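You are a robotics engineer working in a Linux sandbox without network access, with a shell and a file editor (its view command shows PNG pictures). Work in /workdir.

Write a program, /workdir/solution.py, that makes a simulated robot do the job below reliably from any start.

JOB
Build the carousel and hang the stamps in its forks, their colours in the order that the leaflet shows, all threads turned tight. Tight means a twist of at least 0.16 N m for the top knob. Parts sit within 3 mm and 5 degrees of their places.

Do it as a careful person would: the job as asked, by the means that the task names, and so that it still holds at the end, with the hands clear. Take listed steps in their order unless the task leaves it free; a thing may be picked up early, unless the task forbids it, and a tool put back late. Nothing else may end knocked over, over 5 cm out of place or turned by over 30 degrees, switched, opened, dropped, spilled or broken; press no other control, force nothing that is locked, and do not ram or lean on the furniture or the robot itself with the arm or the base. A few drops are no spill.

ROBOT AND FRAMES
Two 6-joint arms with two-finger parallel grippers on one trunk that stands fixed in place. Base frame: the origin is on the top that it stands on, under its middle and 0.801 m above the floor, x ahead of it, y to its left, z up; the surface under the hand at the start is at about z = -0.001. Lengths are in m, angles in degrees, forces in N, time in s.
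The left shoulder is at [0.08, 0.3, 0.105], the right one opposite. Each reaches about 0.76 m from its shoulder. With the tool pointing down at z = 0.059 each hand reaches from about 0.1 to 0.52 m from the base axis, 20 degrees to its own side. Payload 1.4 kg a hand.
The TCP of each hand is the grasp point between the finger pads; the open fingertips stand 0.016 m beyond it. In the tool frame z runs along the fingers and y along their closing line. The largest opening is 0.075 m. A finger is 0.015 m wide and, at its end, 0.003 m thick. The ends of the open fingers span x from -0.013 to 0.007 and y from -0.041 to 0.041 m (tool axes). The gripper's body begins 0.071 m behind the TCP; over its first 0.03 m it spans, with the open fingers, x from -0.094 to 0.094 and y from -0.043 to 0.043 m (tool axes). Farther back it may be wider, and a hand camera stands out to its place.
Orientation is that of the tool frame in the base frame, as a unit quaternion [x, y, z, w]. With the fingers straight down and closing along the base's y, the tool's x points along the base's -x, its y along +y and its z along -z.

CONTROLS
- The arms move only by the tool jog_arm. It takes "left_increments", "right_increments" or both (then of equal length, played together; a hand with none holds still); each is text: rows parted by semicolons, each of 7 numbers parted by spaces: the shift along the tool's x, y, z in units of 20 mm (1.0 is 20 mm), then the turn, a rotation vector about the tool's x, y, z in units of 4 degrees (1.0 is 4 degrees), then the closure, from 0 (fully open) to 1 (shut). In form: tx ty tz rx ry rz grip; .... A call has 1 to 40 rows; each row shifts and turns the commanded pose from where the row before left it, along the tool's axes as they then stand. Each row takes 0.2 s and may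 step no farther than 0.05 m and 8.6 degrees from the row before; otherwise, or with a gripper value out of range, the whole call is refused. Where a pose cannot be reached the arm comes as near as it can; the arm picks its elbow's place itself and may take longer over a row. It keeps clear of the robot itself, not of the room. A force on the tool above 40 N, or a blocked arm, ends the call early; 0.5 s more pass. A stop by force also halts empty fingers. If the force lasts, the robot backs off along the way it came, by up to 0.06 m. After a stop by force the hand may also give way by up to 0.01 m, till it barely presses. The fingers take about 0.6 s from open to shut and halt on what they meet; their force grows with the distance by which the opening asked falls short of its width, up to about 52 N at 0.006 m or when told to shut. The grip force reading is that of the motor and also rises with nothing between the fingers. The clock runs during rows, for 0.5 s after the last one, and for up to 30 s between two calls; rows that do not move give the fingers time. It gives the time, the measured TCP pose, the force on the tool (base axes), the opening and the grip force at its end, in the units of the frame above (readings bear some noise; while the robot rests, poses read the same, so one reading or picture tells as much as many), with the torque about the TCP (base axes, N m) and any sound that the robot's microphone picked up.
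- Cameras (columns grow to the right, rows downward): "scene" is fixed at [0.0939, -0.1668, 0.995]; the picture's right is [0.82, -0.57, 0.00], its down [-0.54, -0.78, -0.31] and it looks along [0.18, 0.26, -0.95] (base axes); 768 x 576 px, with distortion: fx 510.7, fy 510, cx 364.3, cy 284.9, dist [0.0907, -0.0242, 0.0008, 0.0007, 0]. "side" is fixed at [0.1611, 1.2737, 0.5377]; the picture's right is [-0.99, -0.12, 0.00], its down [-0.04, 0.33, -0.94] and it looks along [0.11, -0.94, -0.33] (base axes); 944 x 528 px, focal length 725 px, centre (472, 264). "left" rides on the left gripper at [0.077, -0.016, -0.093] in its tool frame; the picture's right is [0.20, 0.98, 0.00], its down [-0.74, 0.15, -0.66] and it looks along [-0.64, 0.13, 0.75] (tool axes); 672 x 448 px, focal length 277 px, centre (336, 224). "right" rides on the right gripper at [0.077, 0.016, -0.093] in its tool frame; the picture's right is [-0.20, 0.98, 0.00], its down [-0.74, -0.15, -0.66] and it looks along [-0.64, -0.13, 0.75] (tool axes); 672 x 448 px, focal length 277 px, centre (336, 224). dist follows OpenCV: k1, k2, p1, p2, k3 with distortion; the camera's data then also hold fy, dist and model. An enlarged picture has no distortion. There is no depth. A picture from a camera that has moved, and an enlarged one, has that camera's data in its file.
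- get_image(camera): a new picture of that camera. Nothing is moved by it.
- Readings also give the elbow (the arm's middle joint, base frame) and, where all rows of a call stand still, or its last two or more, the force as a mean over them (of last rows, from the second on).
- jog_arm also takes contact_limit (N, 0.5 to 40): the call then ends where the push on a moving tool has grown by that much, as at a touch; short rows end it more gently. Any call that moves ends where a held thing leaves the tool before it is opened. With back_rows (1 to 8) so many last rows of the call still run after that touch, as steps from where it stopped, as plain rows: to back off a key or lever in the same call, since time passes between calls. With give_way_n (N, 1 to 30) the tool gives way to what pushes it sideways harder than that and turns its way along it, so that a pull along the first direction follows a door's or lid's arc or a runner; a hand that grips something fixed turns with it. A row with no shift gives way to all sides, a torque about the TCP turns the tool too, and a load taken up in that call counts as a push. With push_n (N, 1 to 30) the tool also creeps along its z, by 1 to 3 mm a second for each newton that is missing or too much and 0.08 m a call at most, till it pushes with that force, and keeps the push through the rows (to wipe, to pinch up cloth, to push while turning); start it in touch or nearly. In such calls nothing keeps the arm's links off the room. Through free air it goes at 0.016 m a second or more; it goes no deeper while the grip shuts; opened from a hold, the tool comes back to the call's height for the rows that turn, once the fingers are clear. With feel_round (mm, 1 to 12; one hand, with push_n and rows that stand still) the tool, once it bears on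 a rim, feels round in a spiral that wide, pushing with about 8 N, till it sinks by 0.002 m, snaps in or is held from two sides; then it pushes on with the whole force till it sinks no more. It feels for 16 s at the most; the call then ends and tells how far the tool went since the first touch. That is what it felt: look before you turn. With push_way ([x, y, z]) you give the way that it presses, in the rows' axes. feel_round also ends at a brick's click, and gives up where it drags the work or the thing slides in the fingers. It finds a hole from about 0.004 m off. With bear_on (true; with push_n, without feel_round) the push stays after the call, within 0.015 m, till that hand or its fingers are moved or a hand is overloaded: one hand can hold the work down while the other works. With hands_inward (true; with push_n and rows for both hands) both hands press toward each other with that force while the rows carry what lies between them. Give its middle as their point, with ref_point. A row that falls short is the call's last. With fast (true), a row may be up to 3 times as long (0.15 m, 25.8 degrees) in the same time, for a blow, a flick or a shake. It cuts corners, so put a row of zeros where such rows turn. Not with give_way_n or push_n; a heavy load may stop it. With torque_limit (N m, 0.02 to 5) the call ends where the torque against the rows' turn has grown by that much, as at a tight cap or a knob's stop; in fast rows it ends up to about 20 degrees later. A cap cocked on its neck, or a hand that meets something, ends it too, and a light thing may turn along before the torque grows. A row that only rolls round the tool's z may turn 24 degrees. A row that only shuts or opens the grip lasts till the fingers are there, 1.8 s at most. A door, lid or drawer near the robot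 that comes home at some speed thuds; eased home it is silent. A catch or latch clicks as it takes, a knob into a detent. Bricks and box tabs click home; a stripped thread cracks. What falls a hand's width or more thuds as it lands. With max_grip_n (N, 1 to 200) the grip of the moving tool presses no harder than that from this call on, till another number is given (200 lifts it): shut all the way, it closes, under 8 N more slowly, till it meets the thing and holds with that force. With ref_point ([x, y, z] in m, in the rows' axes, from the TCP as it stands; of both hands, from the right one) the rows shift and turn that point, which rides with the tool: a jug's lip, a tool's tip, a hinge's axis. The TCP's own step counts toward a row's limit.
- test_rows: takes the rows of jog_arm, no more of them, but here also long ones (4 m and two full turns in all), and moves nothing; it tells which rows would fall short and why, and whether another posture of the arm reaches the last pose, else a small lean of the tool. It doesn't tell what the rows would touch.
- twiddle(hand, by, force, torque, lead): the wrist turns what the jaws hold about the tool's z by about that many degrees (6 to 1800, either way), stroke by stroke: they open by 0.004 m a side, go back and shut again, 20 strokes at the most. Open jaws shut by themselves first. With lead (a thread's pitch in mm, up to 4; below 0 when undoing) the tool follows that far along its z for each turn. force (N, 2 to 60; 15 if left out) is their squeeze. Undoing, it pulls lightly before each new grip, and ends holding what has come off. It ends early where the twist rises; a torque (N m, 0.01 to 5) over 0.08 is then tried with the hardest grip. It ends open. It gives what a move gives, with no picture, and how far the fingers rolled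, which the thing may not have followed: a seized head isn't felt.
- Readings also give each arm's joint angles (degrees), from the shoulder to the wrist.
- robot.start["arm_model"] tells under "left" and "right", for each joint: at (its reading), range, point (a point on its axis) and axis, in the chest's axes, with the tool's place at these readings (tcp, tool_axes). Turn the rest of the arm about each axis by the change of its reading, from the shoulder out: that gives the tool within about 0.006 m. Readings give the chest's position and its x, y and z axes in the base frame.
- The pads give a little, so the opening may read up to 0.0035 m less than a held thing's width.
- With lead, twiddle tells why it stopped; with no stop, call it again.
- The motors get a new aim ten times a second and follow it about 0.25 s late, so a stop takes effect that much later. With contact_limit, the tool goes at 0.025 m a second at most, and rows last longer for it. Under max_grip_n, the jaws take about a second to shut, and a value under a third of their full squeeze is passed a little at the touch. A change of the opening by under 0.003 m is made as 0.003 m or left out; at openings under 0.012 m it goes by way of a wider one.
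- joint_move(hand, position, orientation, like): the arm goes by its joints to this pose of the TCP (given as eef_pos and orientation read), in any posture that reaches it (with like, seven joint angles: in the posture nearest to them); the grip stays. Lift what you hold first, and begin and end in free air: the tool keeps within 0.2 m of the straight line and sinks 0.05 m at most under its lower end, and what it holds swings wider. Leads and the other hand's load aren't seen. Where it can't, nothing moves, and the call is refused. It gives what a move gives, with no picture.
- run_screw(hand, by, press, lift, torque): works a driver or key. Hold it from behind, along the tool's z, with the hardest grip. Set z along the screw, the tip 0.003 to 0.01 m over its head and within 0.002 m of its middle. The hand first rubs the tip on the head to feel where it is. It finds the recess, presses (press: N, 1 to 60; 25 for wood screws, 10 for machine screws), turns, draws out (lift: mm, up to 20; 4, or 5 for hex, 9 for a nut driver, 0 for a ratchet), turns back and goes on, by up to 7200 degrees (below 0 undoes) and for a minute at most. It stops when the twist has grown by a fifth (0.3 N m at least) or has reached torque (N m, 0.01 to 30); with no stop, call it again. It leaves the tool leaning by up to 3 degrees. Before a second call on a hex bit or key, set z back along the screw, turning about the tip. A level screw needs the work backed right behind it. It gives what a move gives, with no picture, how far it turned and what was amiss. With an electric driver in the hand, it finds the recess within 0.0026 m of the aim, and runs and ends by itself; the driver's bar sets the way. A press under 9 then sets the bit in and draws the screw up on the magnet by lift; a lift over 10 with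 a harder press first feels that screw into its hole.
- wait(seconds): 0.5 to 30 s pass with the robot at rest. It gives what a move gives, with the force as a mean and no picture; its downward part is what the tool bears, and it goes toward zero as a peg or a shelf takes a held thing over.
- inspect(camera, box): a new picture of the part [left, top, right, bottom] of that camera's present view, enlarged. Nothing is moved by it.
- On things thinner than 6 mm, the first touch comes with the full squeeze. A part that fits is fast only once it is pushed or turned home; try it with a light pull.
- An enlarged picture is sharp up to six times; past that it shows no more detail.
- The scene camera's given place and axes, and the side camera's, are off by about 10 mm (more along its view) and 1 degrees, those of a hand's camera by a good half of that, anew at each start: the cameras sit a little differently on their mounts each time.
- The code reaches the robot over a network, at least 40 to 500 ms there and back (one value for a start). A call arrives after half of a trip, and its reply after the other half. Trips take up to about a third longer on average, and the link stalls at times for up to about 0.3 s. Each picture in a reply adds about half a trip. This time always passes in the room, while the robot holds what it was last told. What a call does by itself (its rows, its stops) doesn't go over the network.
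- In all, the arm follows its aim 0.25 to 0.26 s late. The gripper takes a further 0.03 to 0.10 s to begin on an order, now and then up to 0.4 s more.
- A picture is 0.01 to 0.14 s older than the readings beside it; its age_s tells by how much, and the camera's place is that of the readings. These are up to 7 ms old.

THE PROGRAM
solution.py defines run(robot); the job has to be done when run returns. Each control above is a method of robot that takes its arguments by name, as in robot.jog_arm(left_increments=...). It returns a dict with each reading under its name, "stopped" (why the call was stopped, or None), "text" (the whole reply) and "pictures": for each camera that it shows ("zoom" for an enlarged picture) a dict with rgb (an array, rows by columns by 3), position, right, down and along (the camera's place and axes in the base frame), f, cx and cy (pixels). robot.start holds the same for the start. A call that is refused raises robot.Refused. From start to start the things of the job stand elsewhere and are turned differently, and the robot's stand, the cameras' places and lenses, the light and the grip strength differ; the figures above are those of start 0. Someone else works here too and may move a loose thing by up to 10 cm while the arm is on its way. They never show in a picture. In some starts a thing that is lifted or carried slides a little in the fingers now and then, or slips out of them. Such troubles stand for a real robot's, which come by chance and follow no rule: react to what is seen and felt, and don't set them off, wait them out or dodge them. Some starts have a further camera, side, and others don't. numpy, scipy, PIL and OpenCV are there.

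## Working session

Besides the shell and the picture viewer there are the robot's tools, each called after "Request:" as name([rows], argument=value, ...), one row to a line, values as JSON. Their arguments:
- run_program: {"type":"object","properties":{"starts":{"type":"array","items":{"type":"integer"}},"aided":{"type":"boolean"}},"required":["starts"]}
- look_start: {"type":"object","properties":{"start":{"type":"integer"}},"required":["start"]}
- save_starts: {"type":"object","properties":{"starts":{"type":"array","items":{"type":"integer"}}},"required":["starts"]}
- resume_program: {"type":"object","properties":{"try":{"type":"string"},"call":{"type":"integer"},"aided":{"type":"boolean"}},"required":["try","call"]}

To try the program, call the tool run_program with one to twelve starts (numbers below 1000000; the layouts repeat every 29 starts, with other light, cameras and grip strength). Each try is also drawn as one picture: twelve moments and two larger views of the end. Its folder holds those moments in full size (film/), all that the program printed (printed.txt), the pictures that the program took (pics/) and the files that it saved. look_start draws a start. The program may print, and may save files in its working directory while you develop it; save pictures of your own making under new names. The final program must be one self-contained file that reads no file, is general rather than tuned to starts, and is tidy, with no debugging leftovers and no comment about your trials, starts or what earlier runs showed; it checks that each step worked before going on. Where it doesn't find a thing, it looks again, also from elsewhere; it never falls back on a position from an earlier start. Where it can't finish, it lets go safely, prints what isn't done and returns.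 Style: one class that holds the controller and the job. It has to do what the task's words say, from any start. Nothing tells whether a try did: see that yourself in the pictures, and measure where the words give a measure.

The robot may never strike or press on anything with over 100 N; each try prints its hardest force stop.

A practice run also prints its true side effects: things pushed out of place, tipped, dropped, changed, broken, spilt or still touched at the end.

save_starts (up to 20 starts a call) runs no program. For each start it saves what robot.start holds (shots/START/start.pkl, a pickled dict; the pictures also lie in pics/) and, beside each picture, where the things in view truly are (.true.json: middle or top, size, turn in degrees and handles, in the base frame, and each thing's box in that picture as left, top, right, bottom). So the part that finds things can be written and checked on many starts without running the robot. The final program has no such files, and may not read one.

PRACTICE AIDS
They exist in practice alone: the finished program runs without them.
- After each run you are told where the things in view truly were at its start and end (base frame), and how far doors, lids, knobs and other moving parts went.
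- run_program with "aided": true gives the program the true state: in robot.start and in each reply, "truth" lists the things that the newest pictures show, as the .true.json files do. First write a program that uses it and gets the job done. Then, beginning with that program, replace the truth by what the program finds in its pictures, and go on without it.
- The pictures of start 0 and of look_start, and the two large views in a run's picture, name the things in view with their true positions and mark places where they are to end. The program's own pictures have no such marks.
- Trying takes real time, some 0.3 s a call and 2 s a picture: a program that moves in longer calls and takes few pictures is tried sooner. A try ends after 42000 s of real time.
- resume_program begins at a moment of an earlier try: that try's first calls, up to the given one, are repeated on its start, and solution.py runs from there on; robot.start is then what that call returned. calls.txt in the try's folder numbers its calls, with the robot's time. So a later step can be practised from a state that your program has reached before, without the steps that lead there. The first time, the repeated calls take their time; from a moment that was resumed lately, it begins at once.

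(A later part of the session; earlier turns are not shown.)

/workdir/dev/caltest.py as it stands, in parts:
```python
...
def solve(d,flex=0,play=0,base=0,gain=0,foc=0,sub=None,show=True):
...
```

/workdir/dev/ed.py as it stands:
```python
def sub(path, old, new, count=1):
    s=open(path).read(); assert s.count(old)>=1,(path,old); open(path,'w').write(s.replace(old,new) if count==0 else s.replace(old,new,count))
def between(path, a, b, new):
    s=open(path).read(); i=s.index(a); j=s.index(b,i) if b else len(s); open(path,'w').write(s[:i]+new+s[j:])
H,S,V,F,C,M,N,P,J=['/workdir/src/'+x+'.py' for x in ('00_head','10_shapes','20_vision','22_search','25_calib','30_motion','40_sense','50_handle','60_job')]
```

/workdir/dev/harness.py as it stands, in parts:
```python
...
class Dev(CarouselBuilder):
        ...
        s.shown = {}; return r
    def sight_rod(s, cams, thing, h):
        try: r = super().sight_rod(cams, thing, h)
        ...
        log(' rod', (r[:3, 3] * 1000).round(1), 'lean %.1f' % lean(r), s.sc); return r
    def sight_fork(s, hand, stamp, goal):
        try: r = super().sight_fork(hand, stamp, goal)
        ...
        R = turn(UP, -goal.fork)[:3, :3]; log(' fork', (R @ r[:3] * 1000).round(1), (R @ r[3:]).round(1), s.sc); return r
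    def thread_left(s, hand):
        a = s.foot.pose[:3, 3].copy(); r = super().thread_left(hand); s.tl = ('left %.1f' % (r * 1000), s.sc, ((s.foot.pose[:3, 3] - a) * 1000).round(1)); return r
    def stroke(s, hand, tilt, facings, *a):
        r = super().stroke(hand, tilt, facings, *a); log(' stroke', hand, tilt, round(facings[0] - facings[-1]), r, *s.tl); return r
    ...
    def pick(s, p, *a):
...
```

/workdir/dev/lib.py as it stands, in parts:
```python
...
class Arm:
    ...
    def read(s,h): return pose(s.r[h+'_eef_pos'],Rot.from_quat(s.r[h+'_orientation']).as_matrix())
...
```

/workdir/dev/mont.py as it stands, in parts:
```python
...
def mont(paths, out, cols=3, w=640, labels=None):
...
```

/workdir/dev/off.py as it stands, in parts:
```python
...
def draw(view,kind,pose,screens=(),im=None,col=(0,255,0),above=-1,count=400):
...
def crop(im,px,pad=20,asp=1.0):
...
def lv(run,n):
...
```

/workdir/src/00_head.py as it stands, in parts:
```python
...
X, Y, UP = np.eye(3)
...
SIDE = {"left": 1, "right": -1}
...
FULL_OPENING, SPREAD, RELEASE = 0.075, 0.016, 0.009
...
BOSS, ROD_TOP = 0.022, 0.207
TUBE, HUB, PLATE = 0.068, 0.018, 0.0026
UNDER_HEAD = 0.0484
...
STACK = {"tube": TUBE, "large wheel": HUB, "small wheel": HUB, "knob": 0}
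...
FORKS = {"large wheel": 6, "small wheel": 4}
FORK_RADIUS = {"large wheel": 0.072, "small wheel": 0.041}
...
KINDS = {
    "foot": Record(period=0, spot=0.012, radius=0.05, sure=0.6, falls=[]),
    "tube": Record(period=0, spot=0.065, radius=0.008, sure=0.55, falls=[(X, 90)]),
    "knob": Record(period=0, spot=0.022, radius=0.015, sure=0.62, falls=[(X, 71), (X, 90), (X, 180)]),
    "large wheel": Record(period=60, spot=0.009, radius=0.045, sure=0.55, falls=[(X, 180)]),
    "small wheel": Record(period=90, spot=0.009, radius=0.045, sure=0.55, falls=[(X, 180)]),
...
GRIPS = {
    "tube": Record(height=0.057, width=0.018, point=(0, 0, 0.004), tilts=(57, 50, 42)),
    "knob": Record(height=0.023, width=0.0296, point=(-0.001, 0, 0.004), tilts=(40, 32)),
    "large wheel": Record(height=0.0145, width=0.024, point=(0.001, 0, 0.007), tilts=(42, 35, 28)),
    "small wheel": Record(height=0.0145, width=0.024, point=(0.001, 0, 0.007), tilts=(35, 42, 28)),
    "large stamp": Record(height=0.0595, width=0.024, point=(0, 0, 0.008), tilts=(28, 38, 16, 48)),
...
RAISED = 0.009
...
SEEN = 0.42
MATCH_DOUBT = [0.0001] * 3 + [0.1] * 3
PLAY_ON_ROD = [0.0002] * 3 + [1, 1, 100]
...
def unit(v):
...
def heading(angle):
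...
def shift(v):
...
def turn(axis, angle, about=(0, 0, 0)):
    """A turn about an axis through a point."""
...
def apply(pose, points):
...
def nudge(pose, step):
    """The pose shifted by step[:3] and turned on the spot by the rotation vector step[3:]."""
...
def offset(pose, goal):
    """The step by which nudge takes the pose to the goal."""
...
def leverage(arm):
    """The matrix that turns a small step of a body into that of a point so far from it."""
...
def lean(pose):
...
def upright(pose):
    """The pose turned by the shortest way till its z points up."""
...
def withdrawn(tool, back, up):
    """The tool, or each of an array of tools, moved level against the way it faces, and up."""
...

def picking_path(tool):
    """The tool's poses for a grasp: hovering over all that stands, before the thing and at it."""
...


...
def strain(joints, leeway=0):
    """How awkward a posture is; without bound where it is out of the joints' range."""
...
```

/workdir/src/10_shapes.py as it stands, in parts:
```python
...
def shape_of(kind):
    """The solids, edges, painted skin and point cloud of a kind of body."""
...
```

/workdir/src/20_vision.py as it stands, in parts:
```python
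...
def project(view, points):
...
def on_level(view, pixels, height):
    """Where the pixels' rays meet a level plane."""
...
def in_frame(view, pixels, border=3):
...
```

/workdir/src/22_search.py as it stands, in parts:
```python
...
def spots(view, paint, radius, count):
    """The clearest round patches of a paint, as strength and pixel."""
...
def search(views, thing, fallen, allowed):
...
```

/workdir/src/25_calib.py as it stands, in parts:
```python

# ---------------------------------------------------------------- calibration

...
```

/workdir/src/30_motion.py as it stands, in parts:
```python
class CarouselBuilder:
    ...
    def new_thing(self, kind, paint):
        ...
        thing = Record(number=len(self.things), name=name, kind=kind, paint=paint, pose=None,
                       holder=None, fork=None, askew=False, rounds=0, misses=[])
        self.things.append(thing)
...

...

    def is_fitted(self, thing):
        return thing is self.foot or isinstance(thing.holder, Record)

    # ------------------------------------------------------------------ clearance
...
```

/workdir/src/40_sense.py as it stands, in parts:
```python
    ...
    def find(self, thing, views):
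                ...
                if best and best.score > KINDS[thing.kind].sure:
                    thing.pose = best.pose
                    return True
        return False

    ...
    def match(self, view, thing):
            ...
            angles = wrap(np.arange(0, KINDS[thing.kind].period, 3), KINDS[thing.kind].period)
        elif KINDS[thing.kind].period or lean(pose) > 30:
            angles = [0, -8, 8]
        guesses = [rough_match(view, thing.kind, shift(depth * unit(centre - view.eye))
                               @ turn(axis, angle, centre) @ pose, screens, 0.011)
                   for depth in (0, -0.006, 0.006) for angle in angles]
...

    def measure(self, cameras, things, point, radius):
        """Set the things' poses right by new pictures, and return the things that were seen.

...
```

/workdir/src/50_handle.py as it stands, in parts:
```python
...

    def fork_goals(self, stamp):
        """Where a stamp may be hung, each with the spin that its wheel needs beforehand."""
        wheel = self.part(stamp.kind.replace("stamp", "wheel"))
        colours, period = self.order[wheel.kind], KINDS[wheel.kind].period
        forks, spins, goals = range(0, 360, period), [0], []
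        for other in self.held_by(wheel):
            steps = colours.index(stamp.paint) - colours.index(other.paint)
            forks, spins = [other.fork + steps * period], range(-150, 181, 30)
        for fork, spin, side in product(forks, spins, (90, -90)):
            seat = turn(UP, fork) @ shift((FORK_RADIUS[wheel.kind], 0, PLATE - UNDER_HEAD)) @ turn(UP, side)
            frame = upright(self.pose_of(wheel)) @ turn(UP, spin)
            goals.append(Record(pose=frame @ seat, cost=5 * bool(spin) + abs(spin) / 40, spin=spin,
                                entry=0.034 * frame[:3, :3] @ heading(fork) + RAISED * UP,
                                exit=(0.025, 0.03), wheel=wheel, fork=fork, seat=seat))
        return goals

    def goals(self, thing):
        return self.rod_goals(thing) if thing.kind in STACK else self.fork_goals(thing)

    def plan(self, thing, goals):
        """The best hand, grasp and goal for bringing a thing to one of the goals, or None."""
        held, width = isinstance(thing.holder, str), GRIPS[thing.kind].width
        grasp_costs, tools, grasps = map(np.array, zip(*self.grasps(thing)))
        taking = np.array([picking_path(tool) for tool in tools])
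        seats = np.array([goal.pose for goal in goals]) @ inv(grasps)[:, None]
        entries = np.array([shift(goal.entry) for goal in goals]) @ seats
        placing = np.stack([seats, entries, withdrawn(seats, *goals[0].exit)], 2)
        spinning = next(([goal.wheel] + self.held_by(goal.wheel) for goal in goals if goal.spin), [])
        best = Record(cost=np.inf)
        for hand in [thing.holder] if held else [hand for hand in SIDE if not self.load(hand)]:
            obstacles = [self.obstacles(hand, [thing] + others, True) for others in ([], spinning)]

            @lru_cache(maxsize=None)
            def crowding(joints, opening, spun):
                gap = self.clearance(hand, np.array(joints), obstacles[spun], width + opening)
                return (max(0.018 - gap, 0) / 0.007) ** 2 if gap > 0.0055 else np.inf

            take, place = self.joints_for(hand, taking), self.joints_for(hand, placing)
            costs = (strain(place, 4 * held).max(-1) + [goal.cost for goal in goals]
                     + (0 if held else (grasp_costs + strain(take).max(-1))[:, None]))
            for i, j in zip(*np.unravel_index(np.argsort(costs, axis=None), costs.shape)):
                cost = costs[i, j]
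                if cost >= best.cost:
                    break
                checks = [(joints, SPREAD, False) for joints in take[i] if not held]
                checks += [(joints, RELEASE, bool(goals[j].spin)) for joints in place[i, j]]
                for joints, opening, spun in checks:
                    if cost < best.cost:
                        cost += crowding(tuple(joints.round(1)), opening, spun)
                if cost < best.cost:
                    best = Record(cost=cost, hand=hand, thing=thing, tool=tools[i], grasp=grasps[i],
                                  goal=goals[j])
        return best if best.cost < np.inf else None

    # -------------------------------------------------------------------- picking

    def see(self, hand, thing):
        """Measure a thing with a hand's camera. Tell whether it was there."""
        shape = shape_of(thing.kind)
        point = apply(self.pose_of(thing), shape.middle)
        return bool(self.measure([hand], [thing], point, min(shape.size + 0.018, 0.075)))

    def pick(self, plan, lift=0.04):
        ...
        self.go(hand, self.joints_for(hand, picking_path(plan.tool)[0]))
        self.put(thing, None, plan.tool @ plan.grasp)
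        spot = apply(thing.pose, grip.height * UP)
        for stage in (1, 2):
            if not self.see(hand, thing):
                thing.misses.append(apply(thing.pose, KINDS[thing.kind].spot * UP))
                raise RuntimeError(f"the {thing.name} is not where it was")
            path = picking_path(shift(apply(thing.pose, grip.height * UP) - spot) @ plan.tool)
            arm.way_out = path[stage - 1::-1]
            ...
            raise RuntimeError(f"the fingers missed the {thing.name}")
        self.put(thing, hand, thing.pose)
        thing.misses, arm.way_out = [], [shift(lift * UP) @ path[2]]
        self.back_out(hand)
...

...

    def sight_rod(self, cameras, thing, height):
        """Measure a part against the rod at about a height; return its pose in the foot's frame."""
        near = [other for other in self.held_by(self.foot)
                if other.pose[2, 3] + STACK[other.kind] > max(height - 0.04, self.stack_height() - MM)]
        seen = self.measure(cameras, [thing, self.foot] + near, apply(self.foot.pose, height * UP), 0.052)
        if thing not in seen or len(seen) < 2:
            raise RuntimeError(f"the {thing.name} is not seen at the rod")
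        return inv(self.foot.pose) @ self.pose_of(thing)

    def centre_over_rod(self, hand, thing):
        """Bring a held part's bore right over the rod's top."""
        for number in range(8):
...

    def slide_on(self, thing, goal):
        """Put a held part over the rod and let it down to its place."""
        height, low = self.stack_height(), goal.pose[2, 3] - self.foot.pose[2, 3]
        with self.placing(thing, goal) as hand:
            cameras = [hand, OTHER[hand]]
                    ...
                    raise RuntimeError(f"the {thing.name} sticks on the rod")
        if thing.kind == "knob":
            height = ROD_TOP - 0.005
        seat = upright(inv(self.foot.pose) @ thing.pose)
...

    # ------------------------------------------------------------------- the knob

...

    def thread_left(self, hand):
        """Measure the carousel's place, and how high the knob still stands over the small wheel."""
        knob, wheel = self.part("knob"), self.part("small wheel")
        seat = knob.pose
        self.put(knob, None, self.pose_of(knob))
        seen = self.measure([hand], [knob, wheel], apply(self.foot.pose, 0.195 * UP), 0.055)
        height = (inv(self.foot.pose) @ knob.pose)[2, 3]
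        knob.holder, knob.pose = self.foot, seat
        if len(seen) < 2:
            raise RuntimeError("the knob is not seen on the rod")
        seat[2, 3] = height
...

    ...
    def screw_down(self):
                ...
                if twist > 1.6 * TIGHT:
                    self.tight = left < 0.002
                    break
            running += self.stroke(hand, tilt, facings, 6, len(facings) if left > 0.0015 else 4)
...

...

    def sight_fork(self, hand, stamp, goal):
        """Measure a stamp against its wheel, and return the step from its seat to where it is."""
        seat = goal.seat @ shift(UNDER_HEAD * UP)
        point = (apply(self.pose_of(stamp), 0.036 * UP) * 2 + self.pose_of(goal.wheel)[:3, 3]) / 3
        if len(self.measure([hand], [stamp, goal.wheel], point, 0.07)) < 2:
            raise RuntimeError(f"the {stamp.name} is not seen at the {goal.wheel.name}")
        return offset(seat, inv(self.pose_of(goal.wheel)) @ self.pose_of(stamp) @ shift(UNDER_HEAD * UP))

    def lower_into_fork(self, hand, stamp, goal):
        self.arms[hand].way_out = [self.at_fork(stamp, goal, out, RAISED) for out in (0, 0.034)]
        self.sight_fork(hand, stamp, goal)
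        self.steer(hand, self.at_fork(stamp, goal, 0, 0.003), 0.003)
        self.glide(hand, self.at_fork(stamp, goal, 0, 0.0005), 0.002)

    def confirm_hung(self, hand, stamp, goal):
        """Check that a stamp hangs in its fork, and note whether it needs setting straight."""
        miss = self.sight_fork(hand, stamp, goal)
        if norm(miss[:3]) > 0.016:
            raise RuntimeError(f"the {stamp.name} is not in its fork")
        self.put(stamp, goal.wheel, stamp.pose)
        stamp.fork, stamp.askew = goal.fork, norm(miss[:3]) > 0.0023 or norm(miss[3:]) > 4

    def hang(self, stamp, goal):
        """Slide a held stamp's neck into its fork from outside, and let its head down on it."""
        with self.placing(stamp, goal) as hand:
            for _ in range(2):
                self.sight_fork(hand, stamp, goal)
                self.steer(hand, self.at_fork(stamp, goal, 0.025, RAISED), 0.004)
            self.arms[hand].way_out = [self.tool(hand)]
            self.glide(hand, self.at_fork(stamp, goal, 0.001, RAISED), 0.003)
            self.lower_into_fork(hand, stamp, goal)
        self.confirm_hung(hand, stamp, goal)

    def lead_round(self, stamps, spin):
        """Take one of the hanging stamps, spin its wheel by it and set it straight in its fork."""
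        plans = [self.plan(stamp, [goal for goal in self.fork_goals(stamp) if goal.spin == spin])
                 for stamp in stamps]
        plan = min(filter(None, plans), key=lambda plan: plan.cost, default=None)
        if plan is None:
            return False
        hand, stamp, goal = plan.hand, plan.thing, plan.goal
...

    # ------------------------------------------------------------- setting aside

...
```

View /workdir/dev/m1.png

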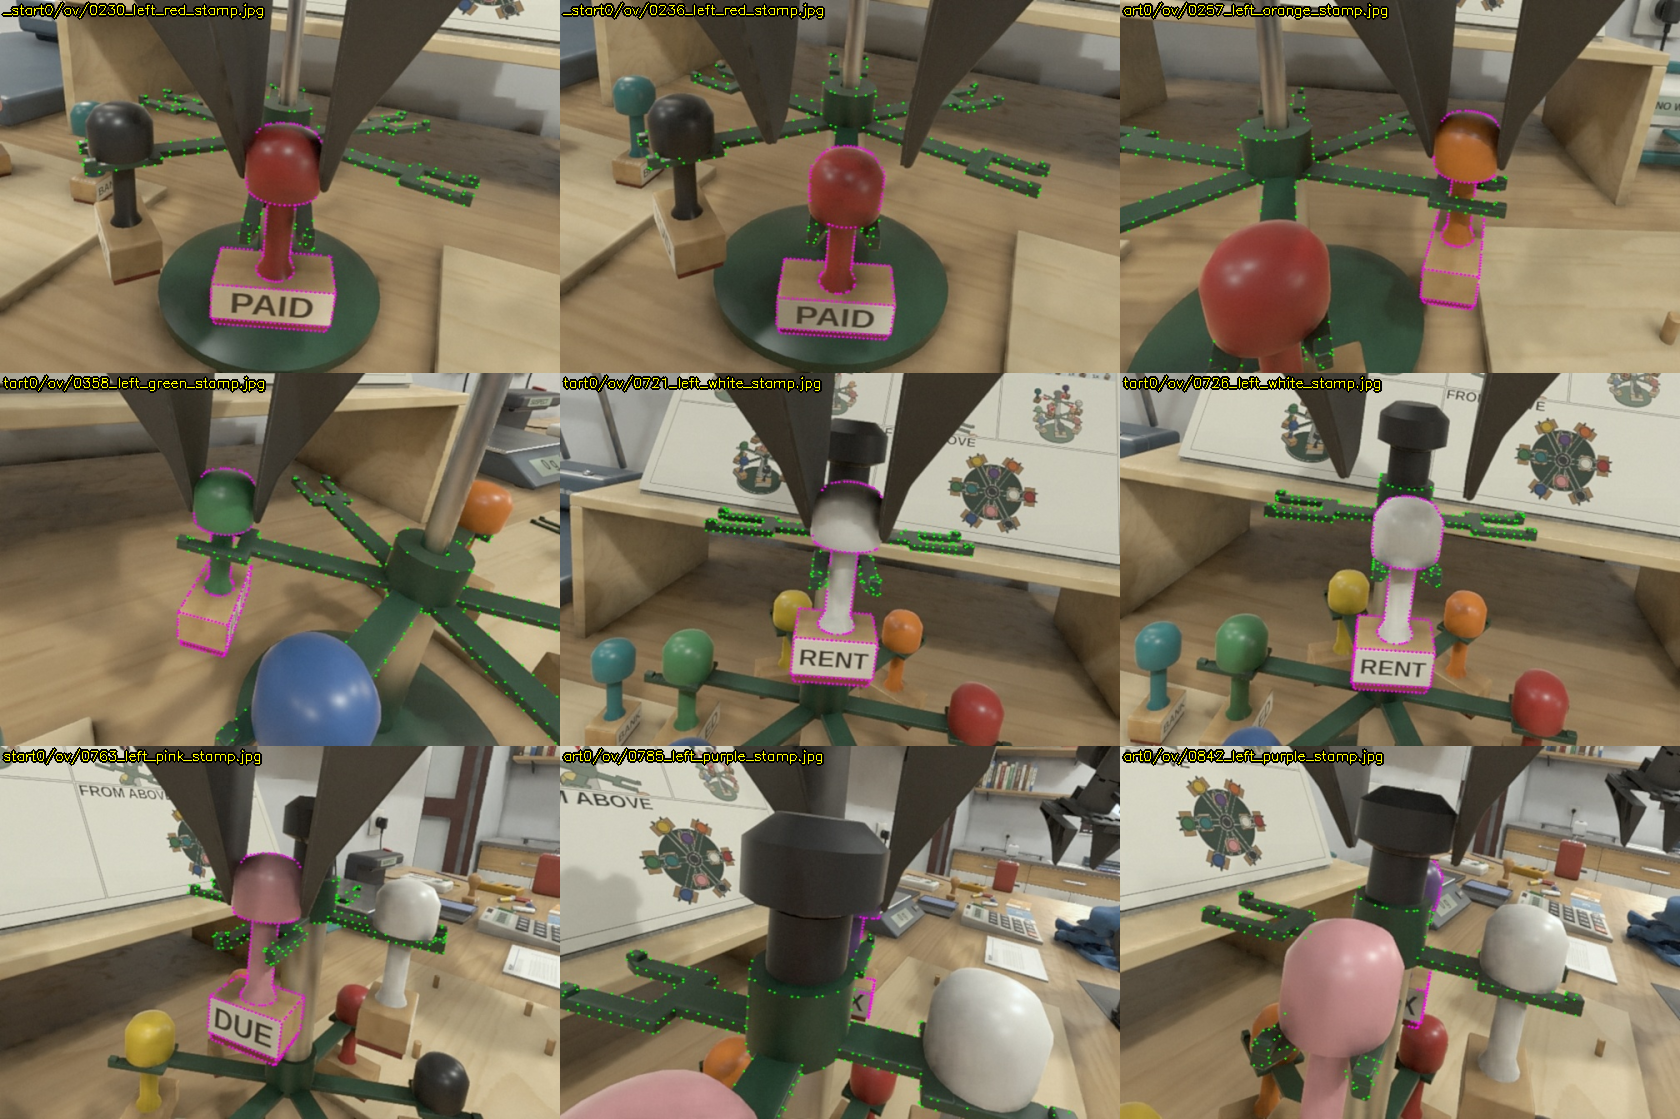

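```bash
cd /workdir && cp -r src dev/src_017 && cat > /tmp/e.py <<'EOF'
exec(open('/workdir/dev/ed.py').read())
# ---- state
sub(M,'''                       holder=None, fork=None, askew=False, rounds=0, misses=[])''','''                       holder=None, fork=None, doubtful=False, rounds=0, misses=[])''')
sub(M,'''    def is_fitted(self, thing):
        return thing is self.foot or isinstance(thing.holder, Record)
''','''    def fitted(self):
        return [thing for thing in self.things if isinstance(thing.holder, Record)]

    def loose(self):
        return [thing for thing in self.held_by(None) if thing is not self.foot]

    @contextmanager
    def supposing(self, thing, holder, pose):
        """Take a thing to be elsewhere for a moment."""
        before = thing.holder, thing.pose
        self.put(thing, holder, pose)
        yield
        thing.holder, thing.pose = before
''')
# ---- measure
between(N,'    def measure(self','    # ---------------------------------------------------------------- calibration','''    def measure(self, cameras, thing, parts, point, radius):
        """Set a thing's pose and the carousel's right by new pictures. Return what was seen.

        The first camera counts as true, the others only for how the things lie to each other.
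        The carousel is judged by the given parts; it moves as one, but for the turn of its wheels.
        """
        views = [self.look(camera, point, radius) for camera in cameras]
        matches = [(k, self.match(view, one)) for k, view in enumerate(views)
                   for one in filter(None, [thing] + parts)]
        matches = [(k, match) for k, match in matches if match.score > SEEN]
        doubt = np.r_[[0.004, 0.004, 0.002, 0.3, 0.3, 0.001], [0.004] * 3 + [5] * 3,
                      [1e-6] * 3 + [1e-4] * 3, ([0.003] * 3 + [0.4] * 3) * (len(views) - 1)]
        weight, wish = np.diag(doubt ** -2.0), np.zeros(len(doubt))
        for k, match in matches:
            chosen = np.zeros(len(doubt) // 6)
            chosen[[int(match.thing is thing), 2 + k]] = 1
            slopes = np.kron(chosen, leverage(match.centre - point))
            trust = blurred(match.weight, MATCH_DOUBT if match.thing in (thing, self.foot) else PLAY_ON_ROD)
            weight, wish = weight + slopes.T @ trust @ slopes, wish + slopes.T @ trust @ match.step
        steps, seen = np.linalg.solve(weight, wish).reshape(-1, 6), []
        pose = thing and nudge(shift(point), steps[1]) @ shift(-point) @ self.pose_of(thing)
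        self.foot.pose = shift(steps[0, :3]) @ self.foot.pose
        for _, match in matches:
            if match.thing not in seen:
                seen.append(match.thing)
                if match.thing in parts and match.thing.kind in FORKS:
                    match.thing.pose = nudge(match.thing.pose, np.r_[0, 0, 0, match.step[3:]])
        if thing:
            self.put(thing, thing.holder, pose)
        return seen

''')
sub(N,'''                    thing.pose = best.pose
                    return True''','''                    thing.holder, thing.pose, thing.doubtful = None, best.pose, False
                    return True''')
sub(N,'''        elif KINDS[thing.kind].period or lean(pose) > 30:
            angles = [0, -8, 8]''','''        elif KINDS[thing.kind].period or lean(pose) > 30:
            angles = [0, -8, 8]
        if lean(pose) > 30 or thing.doubtful:
            doubt[3:5] = 4, 4''')
# ---- planning
between(P,'    def fork_goals(','    def goals(','''    def fork_goals(self, stamp):
        """Where a stamp may be hung, each with the spin that its wheel needs beforehand."""
        wheel = self.part(stamp.kind.replace("stamp", "wheel"))
        colours, period = self.order[wheel.kind], KINDS[wheel.kind].period
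        forks, spins, goals = range(0, 360, period), [0], []
        for other in self.held_by(wheel):
            steps = colours.index(stamp.paint) - colours.index(other.paint)
            forks, spins = [other.fork + steps * period], range(-150, 181, 30)
        bother = 30 if isinstance(stamp.holder, str) else 4
        for fork, spin, side in product(forks, spins, (90, -90)):
            seat = shift(FORK_RADIUS[wheel.kind] * heading(fork) + (PLATE - UNDER_HEAD) * UP)
            seat = seat @ turn(UP, fork + side)
            frame = upright(self.pose_of(wheel)) @ turn(UP, spin)
            goals.append(Record(pose=frame @ seat, cost=bother * bool(spin) + abs(spin) / 50, spin=spin,
                                entry=0.034 * frame[:3, :3] @ heading(fork) + RAISED * UP,
                                exit=(0.025, 0.03), wheel=wheel, fork=fork, seat=seat))
        return goals

''')
between(P,'    def plan(','    # -------------------------------------------------------------------- picking','''    def plan(self, thing, goals):
        """The best hand, grasp and goal for bringing a thing to one of the goals, or None."""
        @lru_cache(maxsize=None)
        def obstacles(hand, spin):
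            body = goals[0].wheel if spin else self.foot
            with self.supposing(body, body.holder, self.pose_of(body) @ turn(UP, spin)):
                return self.obstacles(hand, [thing], True)

        @lru_cache(maxsize=None)
        def crowding(hand, joints, opening, spin):
            opening += GRIPS[thing.kind].width
            gap = self.clearance(hand, np.array(joints), obstacles(hand, spin), opening)
            return (max(0.018 - gap, 0) / 0.007) ** 2 if gap > 0.0055 else np.inf

        held, best = isinstance(thing.holder, str), Record(cost=np.inf)
        grasp_costs, tools, grasps = map(np.array, zip(*self.grasps(thing)))
        taking = np.array([picking_path(tool) for tool in tools])
        seats = np.array([goal.pose for goal in goals]) @ inv(grasps)[:, None]
        entries = np.array([shift(goal.entry) for goal in goals])
        placing = np.stack([seats, entries @ seats, withdrawn(seats, *goals[0].exit)], 2)
        goal_costs = obliqueness(seats, entries[:, :3, 3]) + [goal.cost for goal in goals]
        for hand in [thing.holder] if held else [hand for hand in SIDE if not self.load(hand)]:
            take, place = self.joints_for(hand, taking), self.joints_for(hand, placing)
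            costs = (strain(place, 4 * held).max(-1) + goal_costs
                     + (0 if held else (grasp_costs + strain(take).max(-1))[:, None]))
            for i, j in zip(*np.unravel_index(np.argsort(costs, axis=None), costs.shape)):
                cost = costs[i, j]
                if cost >= best.cost:
                    break
                checks = [(joints, SPREAD, 0) for joints in take[i] if not held]
                checks += [(joints, RELEASE, goals[j].spin) for joints in place[i, j]]
                for joints, opening, spin in checks:
                    if cost < best.cost:
                        cost += crowding(hand, tuple(joints.round(1)), opening, spin)
                if cost < best.cost:
                    best = Record(cost=cost, hand=hand, thing=thing, tool=tools[i], grasp=grasps[i],
                                  goal=goals[j])
        return best if best.cost < np.inf else None

''')
sub(H,'''def picking_path(tool):''','''def obliqueness(tools, entries):
    """The cost of tools that do not face the way in from a level entry, and so see it badly."""
    ways = unit(entries * (1, 1, 0))
    aslant = norm(ways, axis=-1) - (unit(np.cross(UP, tools[..., :3, 1])) * ways).sum(-1)
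    return np.where(aslant < 1.2, 4 * aslant + 10 * aslant ** 2, np.inf)


def picking_path(tool):''')
sub(P,'''self.measure([hand], [thing], point, min(''','''self.measure([hand], thing, [], point, min(''')
sub(P,'''        self.put(thing, None, plan.tool @ plan.grasp)
        spot = apply(thing.pose, grip.height * UP)
''','''        self.put(thing, thing.holder, plan.tool @ plan.grasp)
        spot = apply(self.pose_of(thing), grip.height * UP)
''')
sub(P,'''thing.misses.append(apply(thing.pose, KINDS''','''thing.misses.append(apply(self.pose_of(thing), KINDS''')
sub(P,'''shift(apply(thing.pose, grip.height * UP) - spot)''','''shift(apply(self.pose_of(thing), grip.height * UP) - spot)''')
sub(P,'''        self.put(thing, hand, thing.pose)
''','''        self.put(thing, hand, self.pose_of(thing))
''')
between(P,'    def sight_rod(','    def centre_over_rod(','''    def sight_rod(self, cameras, thing, height):
        """Measure a part against the rod at about a height; return its pose in the foot's frame."""
        below = sorted((other for other in self.held_by(self.foot) if other is not thing),
                       key=lambda other: other.pose[2, 3])
        near = [other for other in below[-1:] if other.pose[2, 3] + STACK[other.kind] > height - 0.04]
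        seen = self.measure(cameras, thing, [self.foot] + near, apply(self.foot.pose, height * UP), 0.052)
        if thing not in seen or len(seen) < 2:
            raise RuntimeError(f"the {thing.name} is not seen at the rod")
        return inv(self.foot.pose) @ self.pose_of(thing)

''')
between(P,'''        if thing.kind == "knob":
            height = ROD_TOP - 0.005''','    # ------------------------------------------------------------------- the knob','''        self.put_on_rod(thing, ROD_TOP - 0.005 if thing.kind == "knob" else self.stack_height())
        self.confirm_on_rod(cameras, thing)

    def put_on_rod(self, thing, height):
        self.put(thing, self.foot, upright(self.pose_of(thing)))
        thing.pose[:3, 3] = height * UP

    def confirm_on_rod(self, cameras, thing):
        """Check that a part sits on the rod where it is believed to."""
        seat, thing.doubtful = thing.pose, True
        try:
            miss = self.sight_rod(cameras, thing, seat[2, 3] + STACK[thing.kind]) - seat
        finally:
            self.put_on_rod(thing, seat[2, 3])
        if norm(miss[:2, 3]) > 0.004 or abs(miss[2, 3]) > 0.006:
            raise RuntimeError(f"the {thing.name} is not in its place")
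        thing.doubtful = False

''')
sub(P,'''        height, low = self.stack_height(), goal.pose[2, 3] - self.foot.pose[2, 3]
''','''        low = goal.pose[2, 3] - self.foot.pose[2, 3]
''')
between(P,'    def thread_left(','    def stroke(','''    def thread_left(self, hand):
        """Measure the carousel's place, and how high the knob still stands over the small wheel."""
        knob, wheel = self.part("knob"), self.part("small wheel")
        seen = self.measure([hand], knob, [wheel], apply(self.foot.pose, 0.195 * UP), 0.055)
        self.put_on_rod(knob, knob.pose[2, 3])
        if len(seen) < 2:
            raise RuntimeError("the knob is not seen on the rod")
        return knob.pose[2, 3] - self.stack_height()

''')
sub(P,'''                    self.tight = left < 0.002
''','''                    self.tight = min(left, self.thread_left(hand)) < 0.002
''')
between(P,'    def sight_fork(','    # ------------------------------------------------------------- setting aside','''    def sight_fork(self, hand, stamp, goal):
        """Measure a stamp against its wheel, and return the step from its seat to where it is."""
        seat = goal.seat @ shift(UNDER_HEAD * UP)
        point = (apply(self.pose_of(stamp), 0.036 * UP) * 2 + self.pose_of(goal.wheel)[:3, 3]) / 3
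        if len(self.measure([hand], stamp, [goal.wheel], point, 0.07)) < 2:
            raise RuntimeError(f"the {stamp.name} is not seen at the {goal.wheel.name}")
        return offset(seat, inv(self.pose_of(goal.wheel)) @ self.pose_of(stamp) @ shift(UNDER_HEAD * UP))

    def lower_into_fork(self, hand, stamp, goal):
        self.arms[hand].way_out = [self.at_fork(stamp, goal, out, RAISED) for out in (0, 0.034)]
        self.sight_fork(hand, stamp, goal)
        self.steer(hand, self.at_fork(stamp, goal, -0.0003, 0.003), 0.003)
        self.glide(hand, self.at_fork(stamp, goal, -0.0003, 0.0005), 0.002)

    def put_in_fork(self, stamp, goal):
        self.put(stamp, goal.wheel, self.pose_of(stamp))
        stamp.fork, stamp.doubtful = goal.fork, True

    def confirm_hung(self, hand, stamp, goal):
        """Check that a stamp hangs in its fork. It stays doubtful if it needs setting straight."""
        miss = self.sight_fork(hand, stamp, goal)
        if norm(miss[:3]) > 0.016:
            raise RuntimeError(f"the {stamp.name} is not in its fork")
        errors = np.r_[miss[:3] @ heading(goal.fork) / 0.0022, norm(miss[:3]) / 0.0035,
                       norm(miss[3:5]) / 4.5, abs(miss[5]) / 3]
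        stamp.doubtful = errors.max() > 1 + 0.15 * stamp.rounds
        stamp.rounds += stamp.doubtful

    def hang(self, stamp, goal):
        """Slide a held stamp's neck into its fork from outside, and let its head down on it."""
        with self.placing(stamp, goal) as hand:
            for _ in range(2):
                self.sight_fork(hand, stamp, goal)
                self.steer(hand, self.at_fork(stamp, goal, 0.025, RAISED), 0.004)
            self.arms[hand].way_out = [self.tool(hand)]
            self.glide(hand, self.at_fork(stamp, goal, 0.0015, RAISED), 0.003)
            self.lower_into_fork(hand, stamp, goal)
        self.put_in_fork(stamp, goal)
        self.confirm_hung(hand, stamp, goal)

    def lead_round(self, stamps, spin):
        """Take one of the hanging stamps, spin its wheel by it and set it straight in its fork."""
        plans = [self.plan(stamp, [goal for goal in self.fork_goals(stamp) if goal.spin == spin])
                 for stamp in stamps]
        plan = min(filter(None, plans), key=lambda plan: plan.cost, default=None)
        if plan is None:
            return False
        hand, stamp, goal = plan.hand, plan.thing, plan.goal
        try:
            self.pick(plan, 0.005)
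            self.sight_fork(hand, stamp, goal)
            start, axis = self.at_fork(stamp, goal, 0.0025, 0.005), self.foot.pose[:3, 3]
            self.play(hand, [self.joints_for(hand, turn(UP, angle, axis) @ start)
                             for angle in np.linspace(0, spin, abs(spin) // 3 + 1)])
            goal.wheel.pose = turn(UP, spin) @ goal.wheel.pose
            self.lower_into_fork(hand, stamp, goal)
        finally:
            self.let_go(hand, goal)
            self.put_in_fork(stamp, goal)
        self.confirm_hung(hand, stamp, goal)
        return True

''')
EOF
python3 /tmp/e.py; cat src/25_calib.py | sed -n 1,30p; python3 - <<'EOF'
import json,glob
t=json.load(open(glob.glob('/workdir/shots/8/pics/*scene.true.json')[0]))
t=t if isinstance(t,list) else t.get('things',t)
for x in t: print({k:v for k,v in x.items() if k!='box'})
EOF
```

```text
# ---------------------------------------------------------------- calibration

def features(view):
    """The rays, in the camera's frame, and the descriptors of a view's keypoints."""
    sift = cv2.SIFT_create(1200, contrastThreshold=0.012, enable_precise_upscale=True)
    keys, described = sift.detectAndCompute(cv2.cvtColor(view.rgb, cv2.COLOR_RGB2GRAY), None)
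    if len(keys) < 2:
        return np.tile(UP, (2, 1)), np.zeros((2, 128), np.float32)
    rays = rays_of(view, np.array([key.pt for key in keys]) + 0.5) @ view.pose[:3, :3]
    return rays, np.sqrt(described / described.sum(1, keepdims=True))


def tie_points(views):
    """Keypoints that two views share, as rows of both views' numbers and both rays."""
    found, rows = [features(view) for view in views], []
    for i, j in combinations(range(len(views)), 2):
        if norm(views[i].eye - views[j].eye) < 0.03:
            continue
        likeness = found[i][1] @ found[j][1].T
        best = np.arange(len(likeness)), likeness.argmax(1)
        first, likeness[best] = likeness[best], -1
        pairs = np.c_[found[i][0], found[j][0][best[1]]]
        on_gripper = norm(pairs[:, :3] - pairs[:, 3:], axis=1) < 0.015
        pairs = pairs[(1 - first < 0.6 * (1 - likeness.max(1))) & ~on_gripper]
        if len(pairs) < 12:
            continue
        _, agree = cv2.findEssentialMat(pairs[:, :2] / pairs[:, 2:3], pairs[:, 3:5] / pairs[:, 5:],
                                        np.eye(3), cv2.USAC_FAST, 0.99, 0.003, 300)
{'name': 'carousel foot', 'centre': [0.306, -0.026, 0.096], 'size': [0.12, 0.12, 0.207], 'yaw': -96.0, 'tilt': 0, 'foot_top_z': [-0.007, 0.199]}
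{'name': 'spacer tube', 'centre': [0.139, -0.358, 0.001], 'size': [0.018, 0.018, 0.068], 'yaw': 96.0, 'tilt': 90, 'foot_top_z': [-0.011, 0.013]}
{'name': 'large wheel', 'centre': [0.319, -0.211, 0.01], 'size': [0.176, 0.163, 0.018], 'yaw': -94.0, 'tilt': 0, 'foot_top_z': [0.001, 0.019]}
{'name': 'office stamp', 'centre': [0.346, 0.212, 0.035], 'size': [0.04, 0.024, 0.068], 'yaw': -14.0, 'tilt': 0, 'foot_top_z': [0.001, 0.069]}
{'name': 'office stamp', 'centre': [0.388, 0.259, 0.035], 'size': [0.04, 0.024, 0.068], 'yaw': -94.0, 'tilt': 0, 'foot_top_z': [0.001, 0.069]}
{'name': 'office stamp', 'centre': [0.33, 0.308, 0.035], 'size': [0.04, 0.024, 0.068], 'yaw': -180.0, 'tilt': 0, 'foot_top_z': [0.001, 0.069]}
{'name': 'office stamp', 'centre': [0.263, 0.351, 0.035], 'size': [0.04, 0.024, 0.068], 'yaw': -160.0, 'tilt': 0, 'foot_top_z': [0.001, 0.069]}
{'name': 'office stamp', 'centre': [0.259, 0.214, 0.035], 'size': [0.04, 0.024, 0.068], 'yaw': 128.0, 'tilt': 0, 'foot_top_z': [0.001, 0.069]}
{'name': 'office stamp', 'centre': [0.401, 0.108, 0.035], 'size': [0.04, 0.024, 0.068], 'yaw': 153.0, 'tilt': 0, 'foot_top_z': [0.001, 0.069]}
{'name': 'spacer tube', 'centre': [0.213, -0.394, 0.035], 'size': [0.018, 0.018, 0.068], 'yaw': 122.0, 'tilt': 0, 'foot_top_z': [0.001, 0.069]}
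{'name': 'small wheel', 'centre': [0.364, -0.394, 0.01], 'size': [0.114, 0.114, 0.018], 'yaw': -14.0, 'tilt': 0, 'foot_top_z': [0.001, 0.019]}
{'name': 'office stamp', 'centre': [0.391, 0.309, 0.035], 'size': [0.028, 0.024, 0.068], 'yaw': -28.0, 'tilt': 0, 'foot_top_z': [0.001, 0.069]}
{'name': 'office stamp', 'centre': [0.262, 0.283, 0.035], 'size': [0.028, 0.024, 0.068], 'yaw': 98.0, 'tilt': 0, 'foot_top_z': [0.001, 0.069]}
{'name': 'office stamp', 'centre': [0.243, 0.125, 0.035], 'size': [0.028, 0.024, 0.068], 'yaw': -94.0, 'tilt': 0, 'foot_top_z': [0.001, 0.069]}
{'name': 'office stamp', 'centre': [0.32, 0.264, 0.035], 'size': [0.028, 0.024, 0.068], 'yaw': -94.0, 'tilt': 0, 'foot_top_z': [0.001, 0.069]}
{'name': 'top knob', 'centre': [0.197, -0.162, 0.017], 'size': [0.03, 0.03, 0.033], 'yaw': 30.0, 'tilt': 0, 'foot_top_z': [0.001, 0.034]}
```

```bash
cd /workdir && cat dev/tsurvey.py; cat runs/007_start8/log.txt | cut -c1-200; ls runs/007_start8 runs/007_start8/views | tr '\n' ' '
```

```text
exec(open('/workdir/dev/off.py').read())
NAMES=list(STAMP_PAINTS);I=[];N=[]
for st in map(int,sys.argv[1:]):
    L=pickle.load(open(f'runs/005_start{st}/log.pkl','rb'));tr=L[0]['r']['truth'];t0=time.time()
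    V=[find_edges(view_of(l['pic'],picture_pose(l['pic'])),1.1) for l in L if l['tag'] in('tile','spacer tube','top knob','office stamp')]
    for v in V: v.aim=on_level(v,v.size/2,0.03);v.distance=(v.aim-v.eye)@v.pose[:3,2];v.radius=0.25;v.tones=balanced_tones(v)
    si=0;taken=[];out=[]
    for t in tr:
        k=kind_of_truth(t)
        if not k: continue
        p={'tube':'steel','knob':'black'}.get(k,'bottle green')
        if 'stamp' in k: p=NAMES[si];si+=1
        th=Record(kind=k,paint=p);ms=[search(V,th,taken,f) for f in (False,True)];m=max([m for m in ms if m],key=lambda m:m.score,default=None)
        if not m: out.append(f'{p} {k} NONE');continue
        c=apply(m.pose,shape_of(k).middle);d=min(norm(c-u['centre']) for u in tr if u is t or k=='tube'==kind_of_truth(u))
        fp=[search(V,th,taken+[c]+[c-t['centre']+u['centre'] for u in tr if k=='tube'==kind_of_truth(u)]+[c+t['centre']-u['centre'] for u in tr if k=='tube'==kind_of_truth(u)],f) for f in (False,True)]
        taken.append(c);sc=lambda ms:'/'.join('%.0f'%(100*m.score) if m else '-' for m in ms)
        out.append(f"{p if 'stamp' in k else k} {sc(ms)} fp {sc(fp)}"+(' TILT' if t['tilt'] else '')+(' WRONG' if d>0.05 else ''))
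        for q in [m]*int(d>0.05 or m.score<0.55 or t['tilt']>0)+[f for f in fp if f and f.score>0.5]:
            I.append(crop(draw(q.view,k,q.pose,col=(255,0,255),count=80),outline(q.view,k,q.pose)[1]));N.append(f'{st} {p} {k} {q.score:.2f}')
    print(st,round(time.time()-t0),' | '.join(out))
mont(I,'dev/m1.png',8,220,N)
[13 t11 c1] find foot True (array([305.07, -23.74, 102.41]), 0)
[84 t120 c19] left [ 0.74  0.33 -0.01 -3.33  1.74  1.66] [ 5.69  2.12 -5.7  -0.05  0.32  0.26] [-0.28 -0.59  3.82 -0.21 -0.95 -0.07]
[84 t120 c19] right [ 0.18  0.66 -0.74 -2.28  1.14 -1.48] [ 4.89 -1.36 -7.41  0.05 -0.45  0.1 ] [-0.28  0.51  2.54  0.17 -0.97  0.02]
[84 t120 c19] 7059 [ 0  0  0  2  3  3  2  5 14 14 23 45 86 60 45 18 14]
[87 t120 c19] {'large wheel': ['red', 'orange', 'yellow', 'green', 'blue', 'black'], 'small wheel': ['white', 'purple', 'teal', 'pink']}
[98 t120 c19] find foot True (array([317.74, -28.4 , 103.83]), 0)
[99 t120 c20] find red stamp True (array([358.19, 211.56,  37.09]), 1)
[100 t120 c20] find orange stamp True (array([400.62, 259.2 ,  36.67]), 1)
[101 t120 c21] find yellow stamp True (array([342.83, 308.9 ,  35.4 ]), 0)
[102 t120 c21] find green stamp True (array([276.37, 351.13,  36.51]), 1)
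[103 t120 c21] find blue stamp True (array([271.79, 214.78,  34.55]), 0)
[104 t120 c22] find black stamp True (array([413.07, 107.42,  36.78]), 1)
[105 t120 c23] find white stamp True (array([403.72, 307.83,  39.43]), 0)
[106 t120 c23] find purple stamp True (array([274.65, 282.75,  36.57]), 0)
[107 t120 c23] find teal stamp True (array([254.7 , 124.05,  37.57]), 0)
[108 t120 c24] find pink stamp True (array([332.44, 262.69,  39.67]), 0)
[109 t120 c24] find large wheel True (array([ 329.63, -212.93,   16.92]), 0)
[110 t120 c25] find small wheel True (array([ 374.33, -396.59,   14.12]), 0)
[111 t120 c25] find tube True (array([ 222.66, -394.96,   39.65]), 0)
[114 t120 c28] find tube False False
[115 t120 c28] find knob True (array([ 207.37, -162.21,   16.02]), 0)
[116 t149 c28] MARK survey
runs/007_start8: calls.txt film film.png joints.txt log.txt mark_survey.pkl pics printed.txt replies.txt solution.py views  runs/007_start8/views: 0003.pkl 0004.pkl 0005.pkl 0006.pkl 0007.pkl 0008.pkl 0009.pkl 0010.pkl 0011.pkl 0012.pkl 0013.pkl 0014.pkl 0015.pkl 0017.pkl 0018.pkl 0020.pkl 0022.pkl 0024.pkl 0025.pkl 0027.pkl 0029.pkl 0031.pkl 0032.pkl 0034.pkl 0036.pkl 0038.pkl 0039.pkl 0041.pkl 0043.pkl 0045.pkl 0046.pkl 0048.pkl 0052.pkl 0053.pkl 0055.pkl 0057.pkl 0059.pkl 0060.pkl 0062.pkl 0064.pkl 0066.pkl 0067.pkl 0069.pkl 0071.pkl 0073.pkl 0074.pkl 0076.pkl 0078.pkl 0080.pkl 0081.pkl 0083.pkl 0085.pkl 0086.pkl 0087.pkl 0088.pkl 0089.pkl 0090.pkl 0091.pkl 0092.pkl 0093.pkl 0094.pkl 0095.pkl 0096.pkl 0097.pkl 0098.pkl 0099.pkl 0100.pkl 0101.pkl 0102.pkl 0103.pkl 0104.pkl 0105.pkl 0106.pkl 0107.pkl 0108.pkl 0109.pkl 0110.pkl 0111.pkl 0112.pkl 0113.pkl 0114.pkl 0115.pkl 
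```

```bash
cd /workdir && cat > /tmp/t.py <<'EOF'
exec(open('/workdir/dev/off.py').read())
I=[];N=[]
th=Record(kind='tube',paint='steel')
P=np.array([0.150,-0.360,0.009])
for n in list(range(88,98))+[112,113,114]:
    v=lv('007_start8',n)
    if not in_frame(v,project(v,P),20): continue
    ms=search([v],th,True,lambda p:True)
    print(n,v.aim,v.radius,[(round(m.score,2),apply(m.pose,shape_of('tube').middle).round(3).tolist()) for m in sorted(ms,key=lambda m:-m.score)[:4]])
    print('  spots',[(round(float(s),2),on_level(v,px,0.015).round(3).tolist()) for s,px in spots(v,'steel',0.008,15) if norm(on_level(v,px,0.015)-P)<0.06])
    im=(255*(v.rgb[...,::-1]/255.)**0.75).astype('u1').copy()
    near=[m for m in ms if norm(apply(m.pose,shape_of('tube').middle)-P)<0.05]
    c=project(v,P+np.array([[-.06,-.06,0],[.06,.06,0],[-.06,.06,0],[.06,-.06,0]]))
    I.append(crop(im,c));N.append(str(n))
    if near: I.append(crop(draw(v,'tube',max(near,key=lambda m:m.score).pose,count=100),c));N.append(str(n))
mont(I,'dev/m1.png',4,400,N)
EOF
python3 /tmp/t.py
```

```text
88 [ 0.11 -0.46  0.03] 0.22 [(np.float64(0.62), [0.15, -0.364, 0.013]), (np.float64(0.6), [0.067, -0.289, 0.015]), (np.float64(0.53), [0.149, -0.356, 0.015]), (np.float64(0.46), [0.057, -0.332, 0.012])]
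  spots [(0.36, [0.176, -0.358, 0.015]), (0.31, [0.146, -0.36, 0.015])]
89 [ 0.11 -0.2   0.03] 0.22 [(np.float64(0.65), [0.15, -0.364, 0.012]), (np.float64(0.63), [0.15, -0.364, 0.013]), (np.float64(0.52), [0.057, -0.332, 0.014]), (np.float64(0.51), [0.149, -0.357, 0.013])]
  spots [(0.35, [0.176, -0.357, 0.015]), (0.33, [0.128, -0.362, 0.015]), (0.32, [0.153, -0.361, 0.015])]
93 [ 0.38 -0.46  0.03] 0.22 [(np.float64(0.65), [0.15, -0.364, 0.013]), (np.float64(0.55), [0.149, -0.356, 0.013]), (np.float64(0.49), [0.25, -0.517, 0.015]), (np.float64(0.48), [0.606, -0.411, 0.016])]
  spots [(0.34, [0.175, -0.359, 0.015]), (0.29, [0.143, -0.362, 0.015])]
94 [ 0.38 -0.2   0.03] 0.22 [(np.float64(0.63), [0.15, -0.364, 0.013]), (np.float64(0.56), [0.149, -0.357, 0.013]), (np.float64(0.46), [0.623, -0.187, 0.013]), (np.float64(0.46), [0.623, -0.187, 0.012])]
  spots [(0.34, [0.176, -0.357, 0.015])]
113 [ 0.15 -0.36  0.01] 0.0801627125360409 [(np.float64(0.49), [0.079, -0.331, 0.011]), (np.float64(0.48), [0.103, -0.374, 0.012]), (np.float64(0.45), [0.149, -0.359, 0.013]), (np.float64(0.45), [0.149, -0.359, 0.013])]
  spots [(0.31, [0.175, -0.36, 0.015]), (0.25, [0.129, -0.364, 0.015]), (0.2, [0.095, -0.341, 0.015]), (0.12, [0.107, -0.368, 0.015]), (0.05, [0.108, -0.319, 0.015])]
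```

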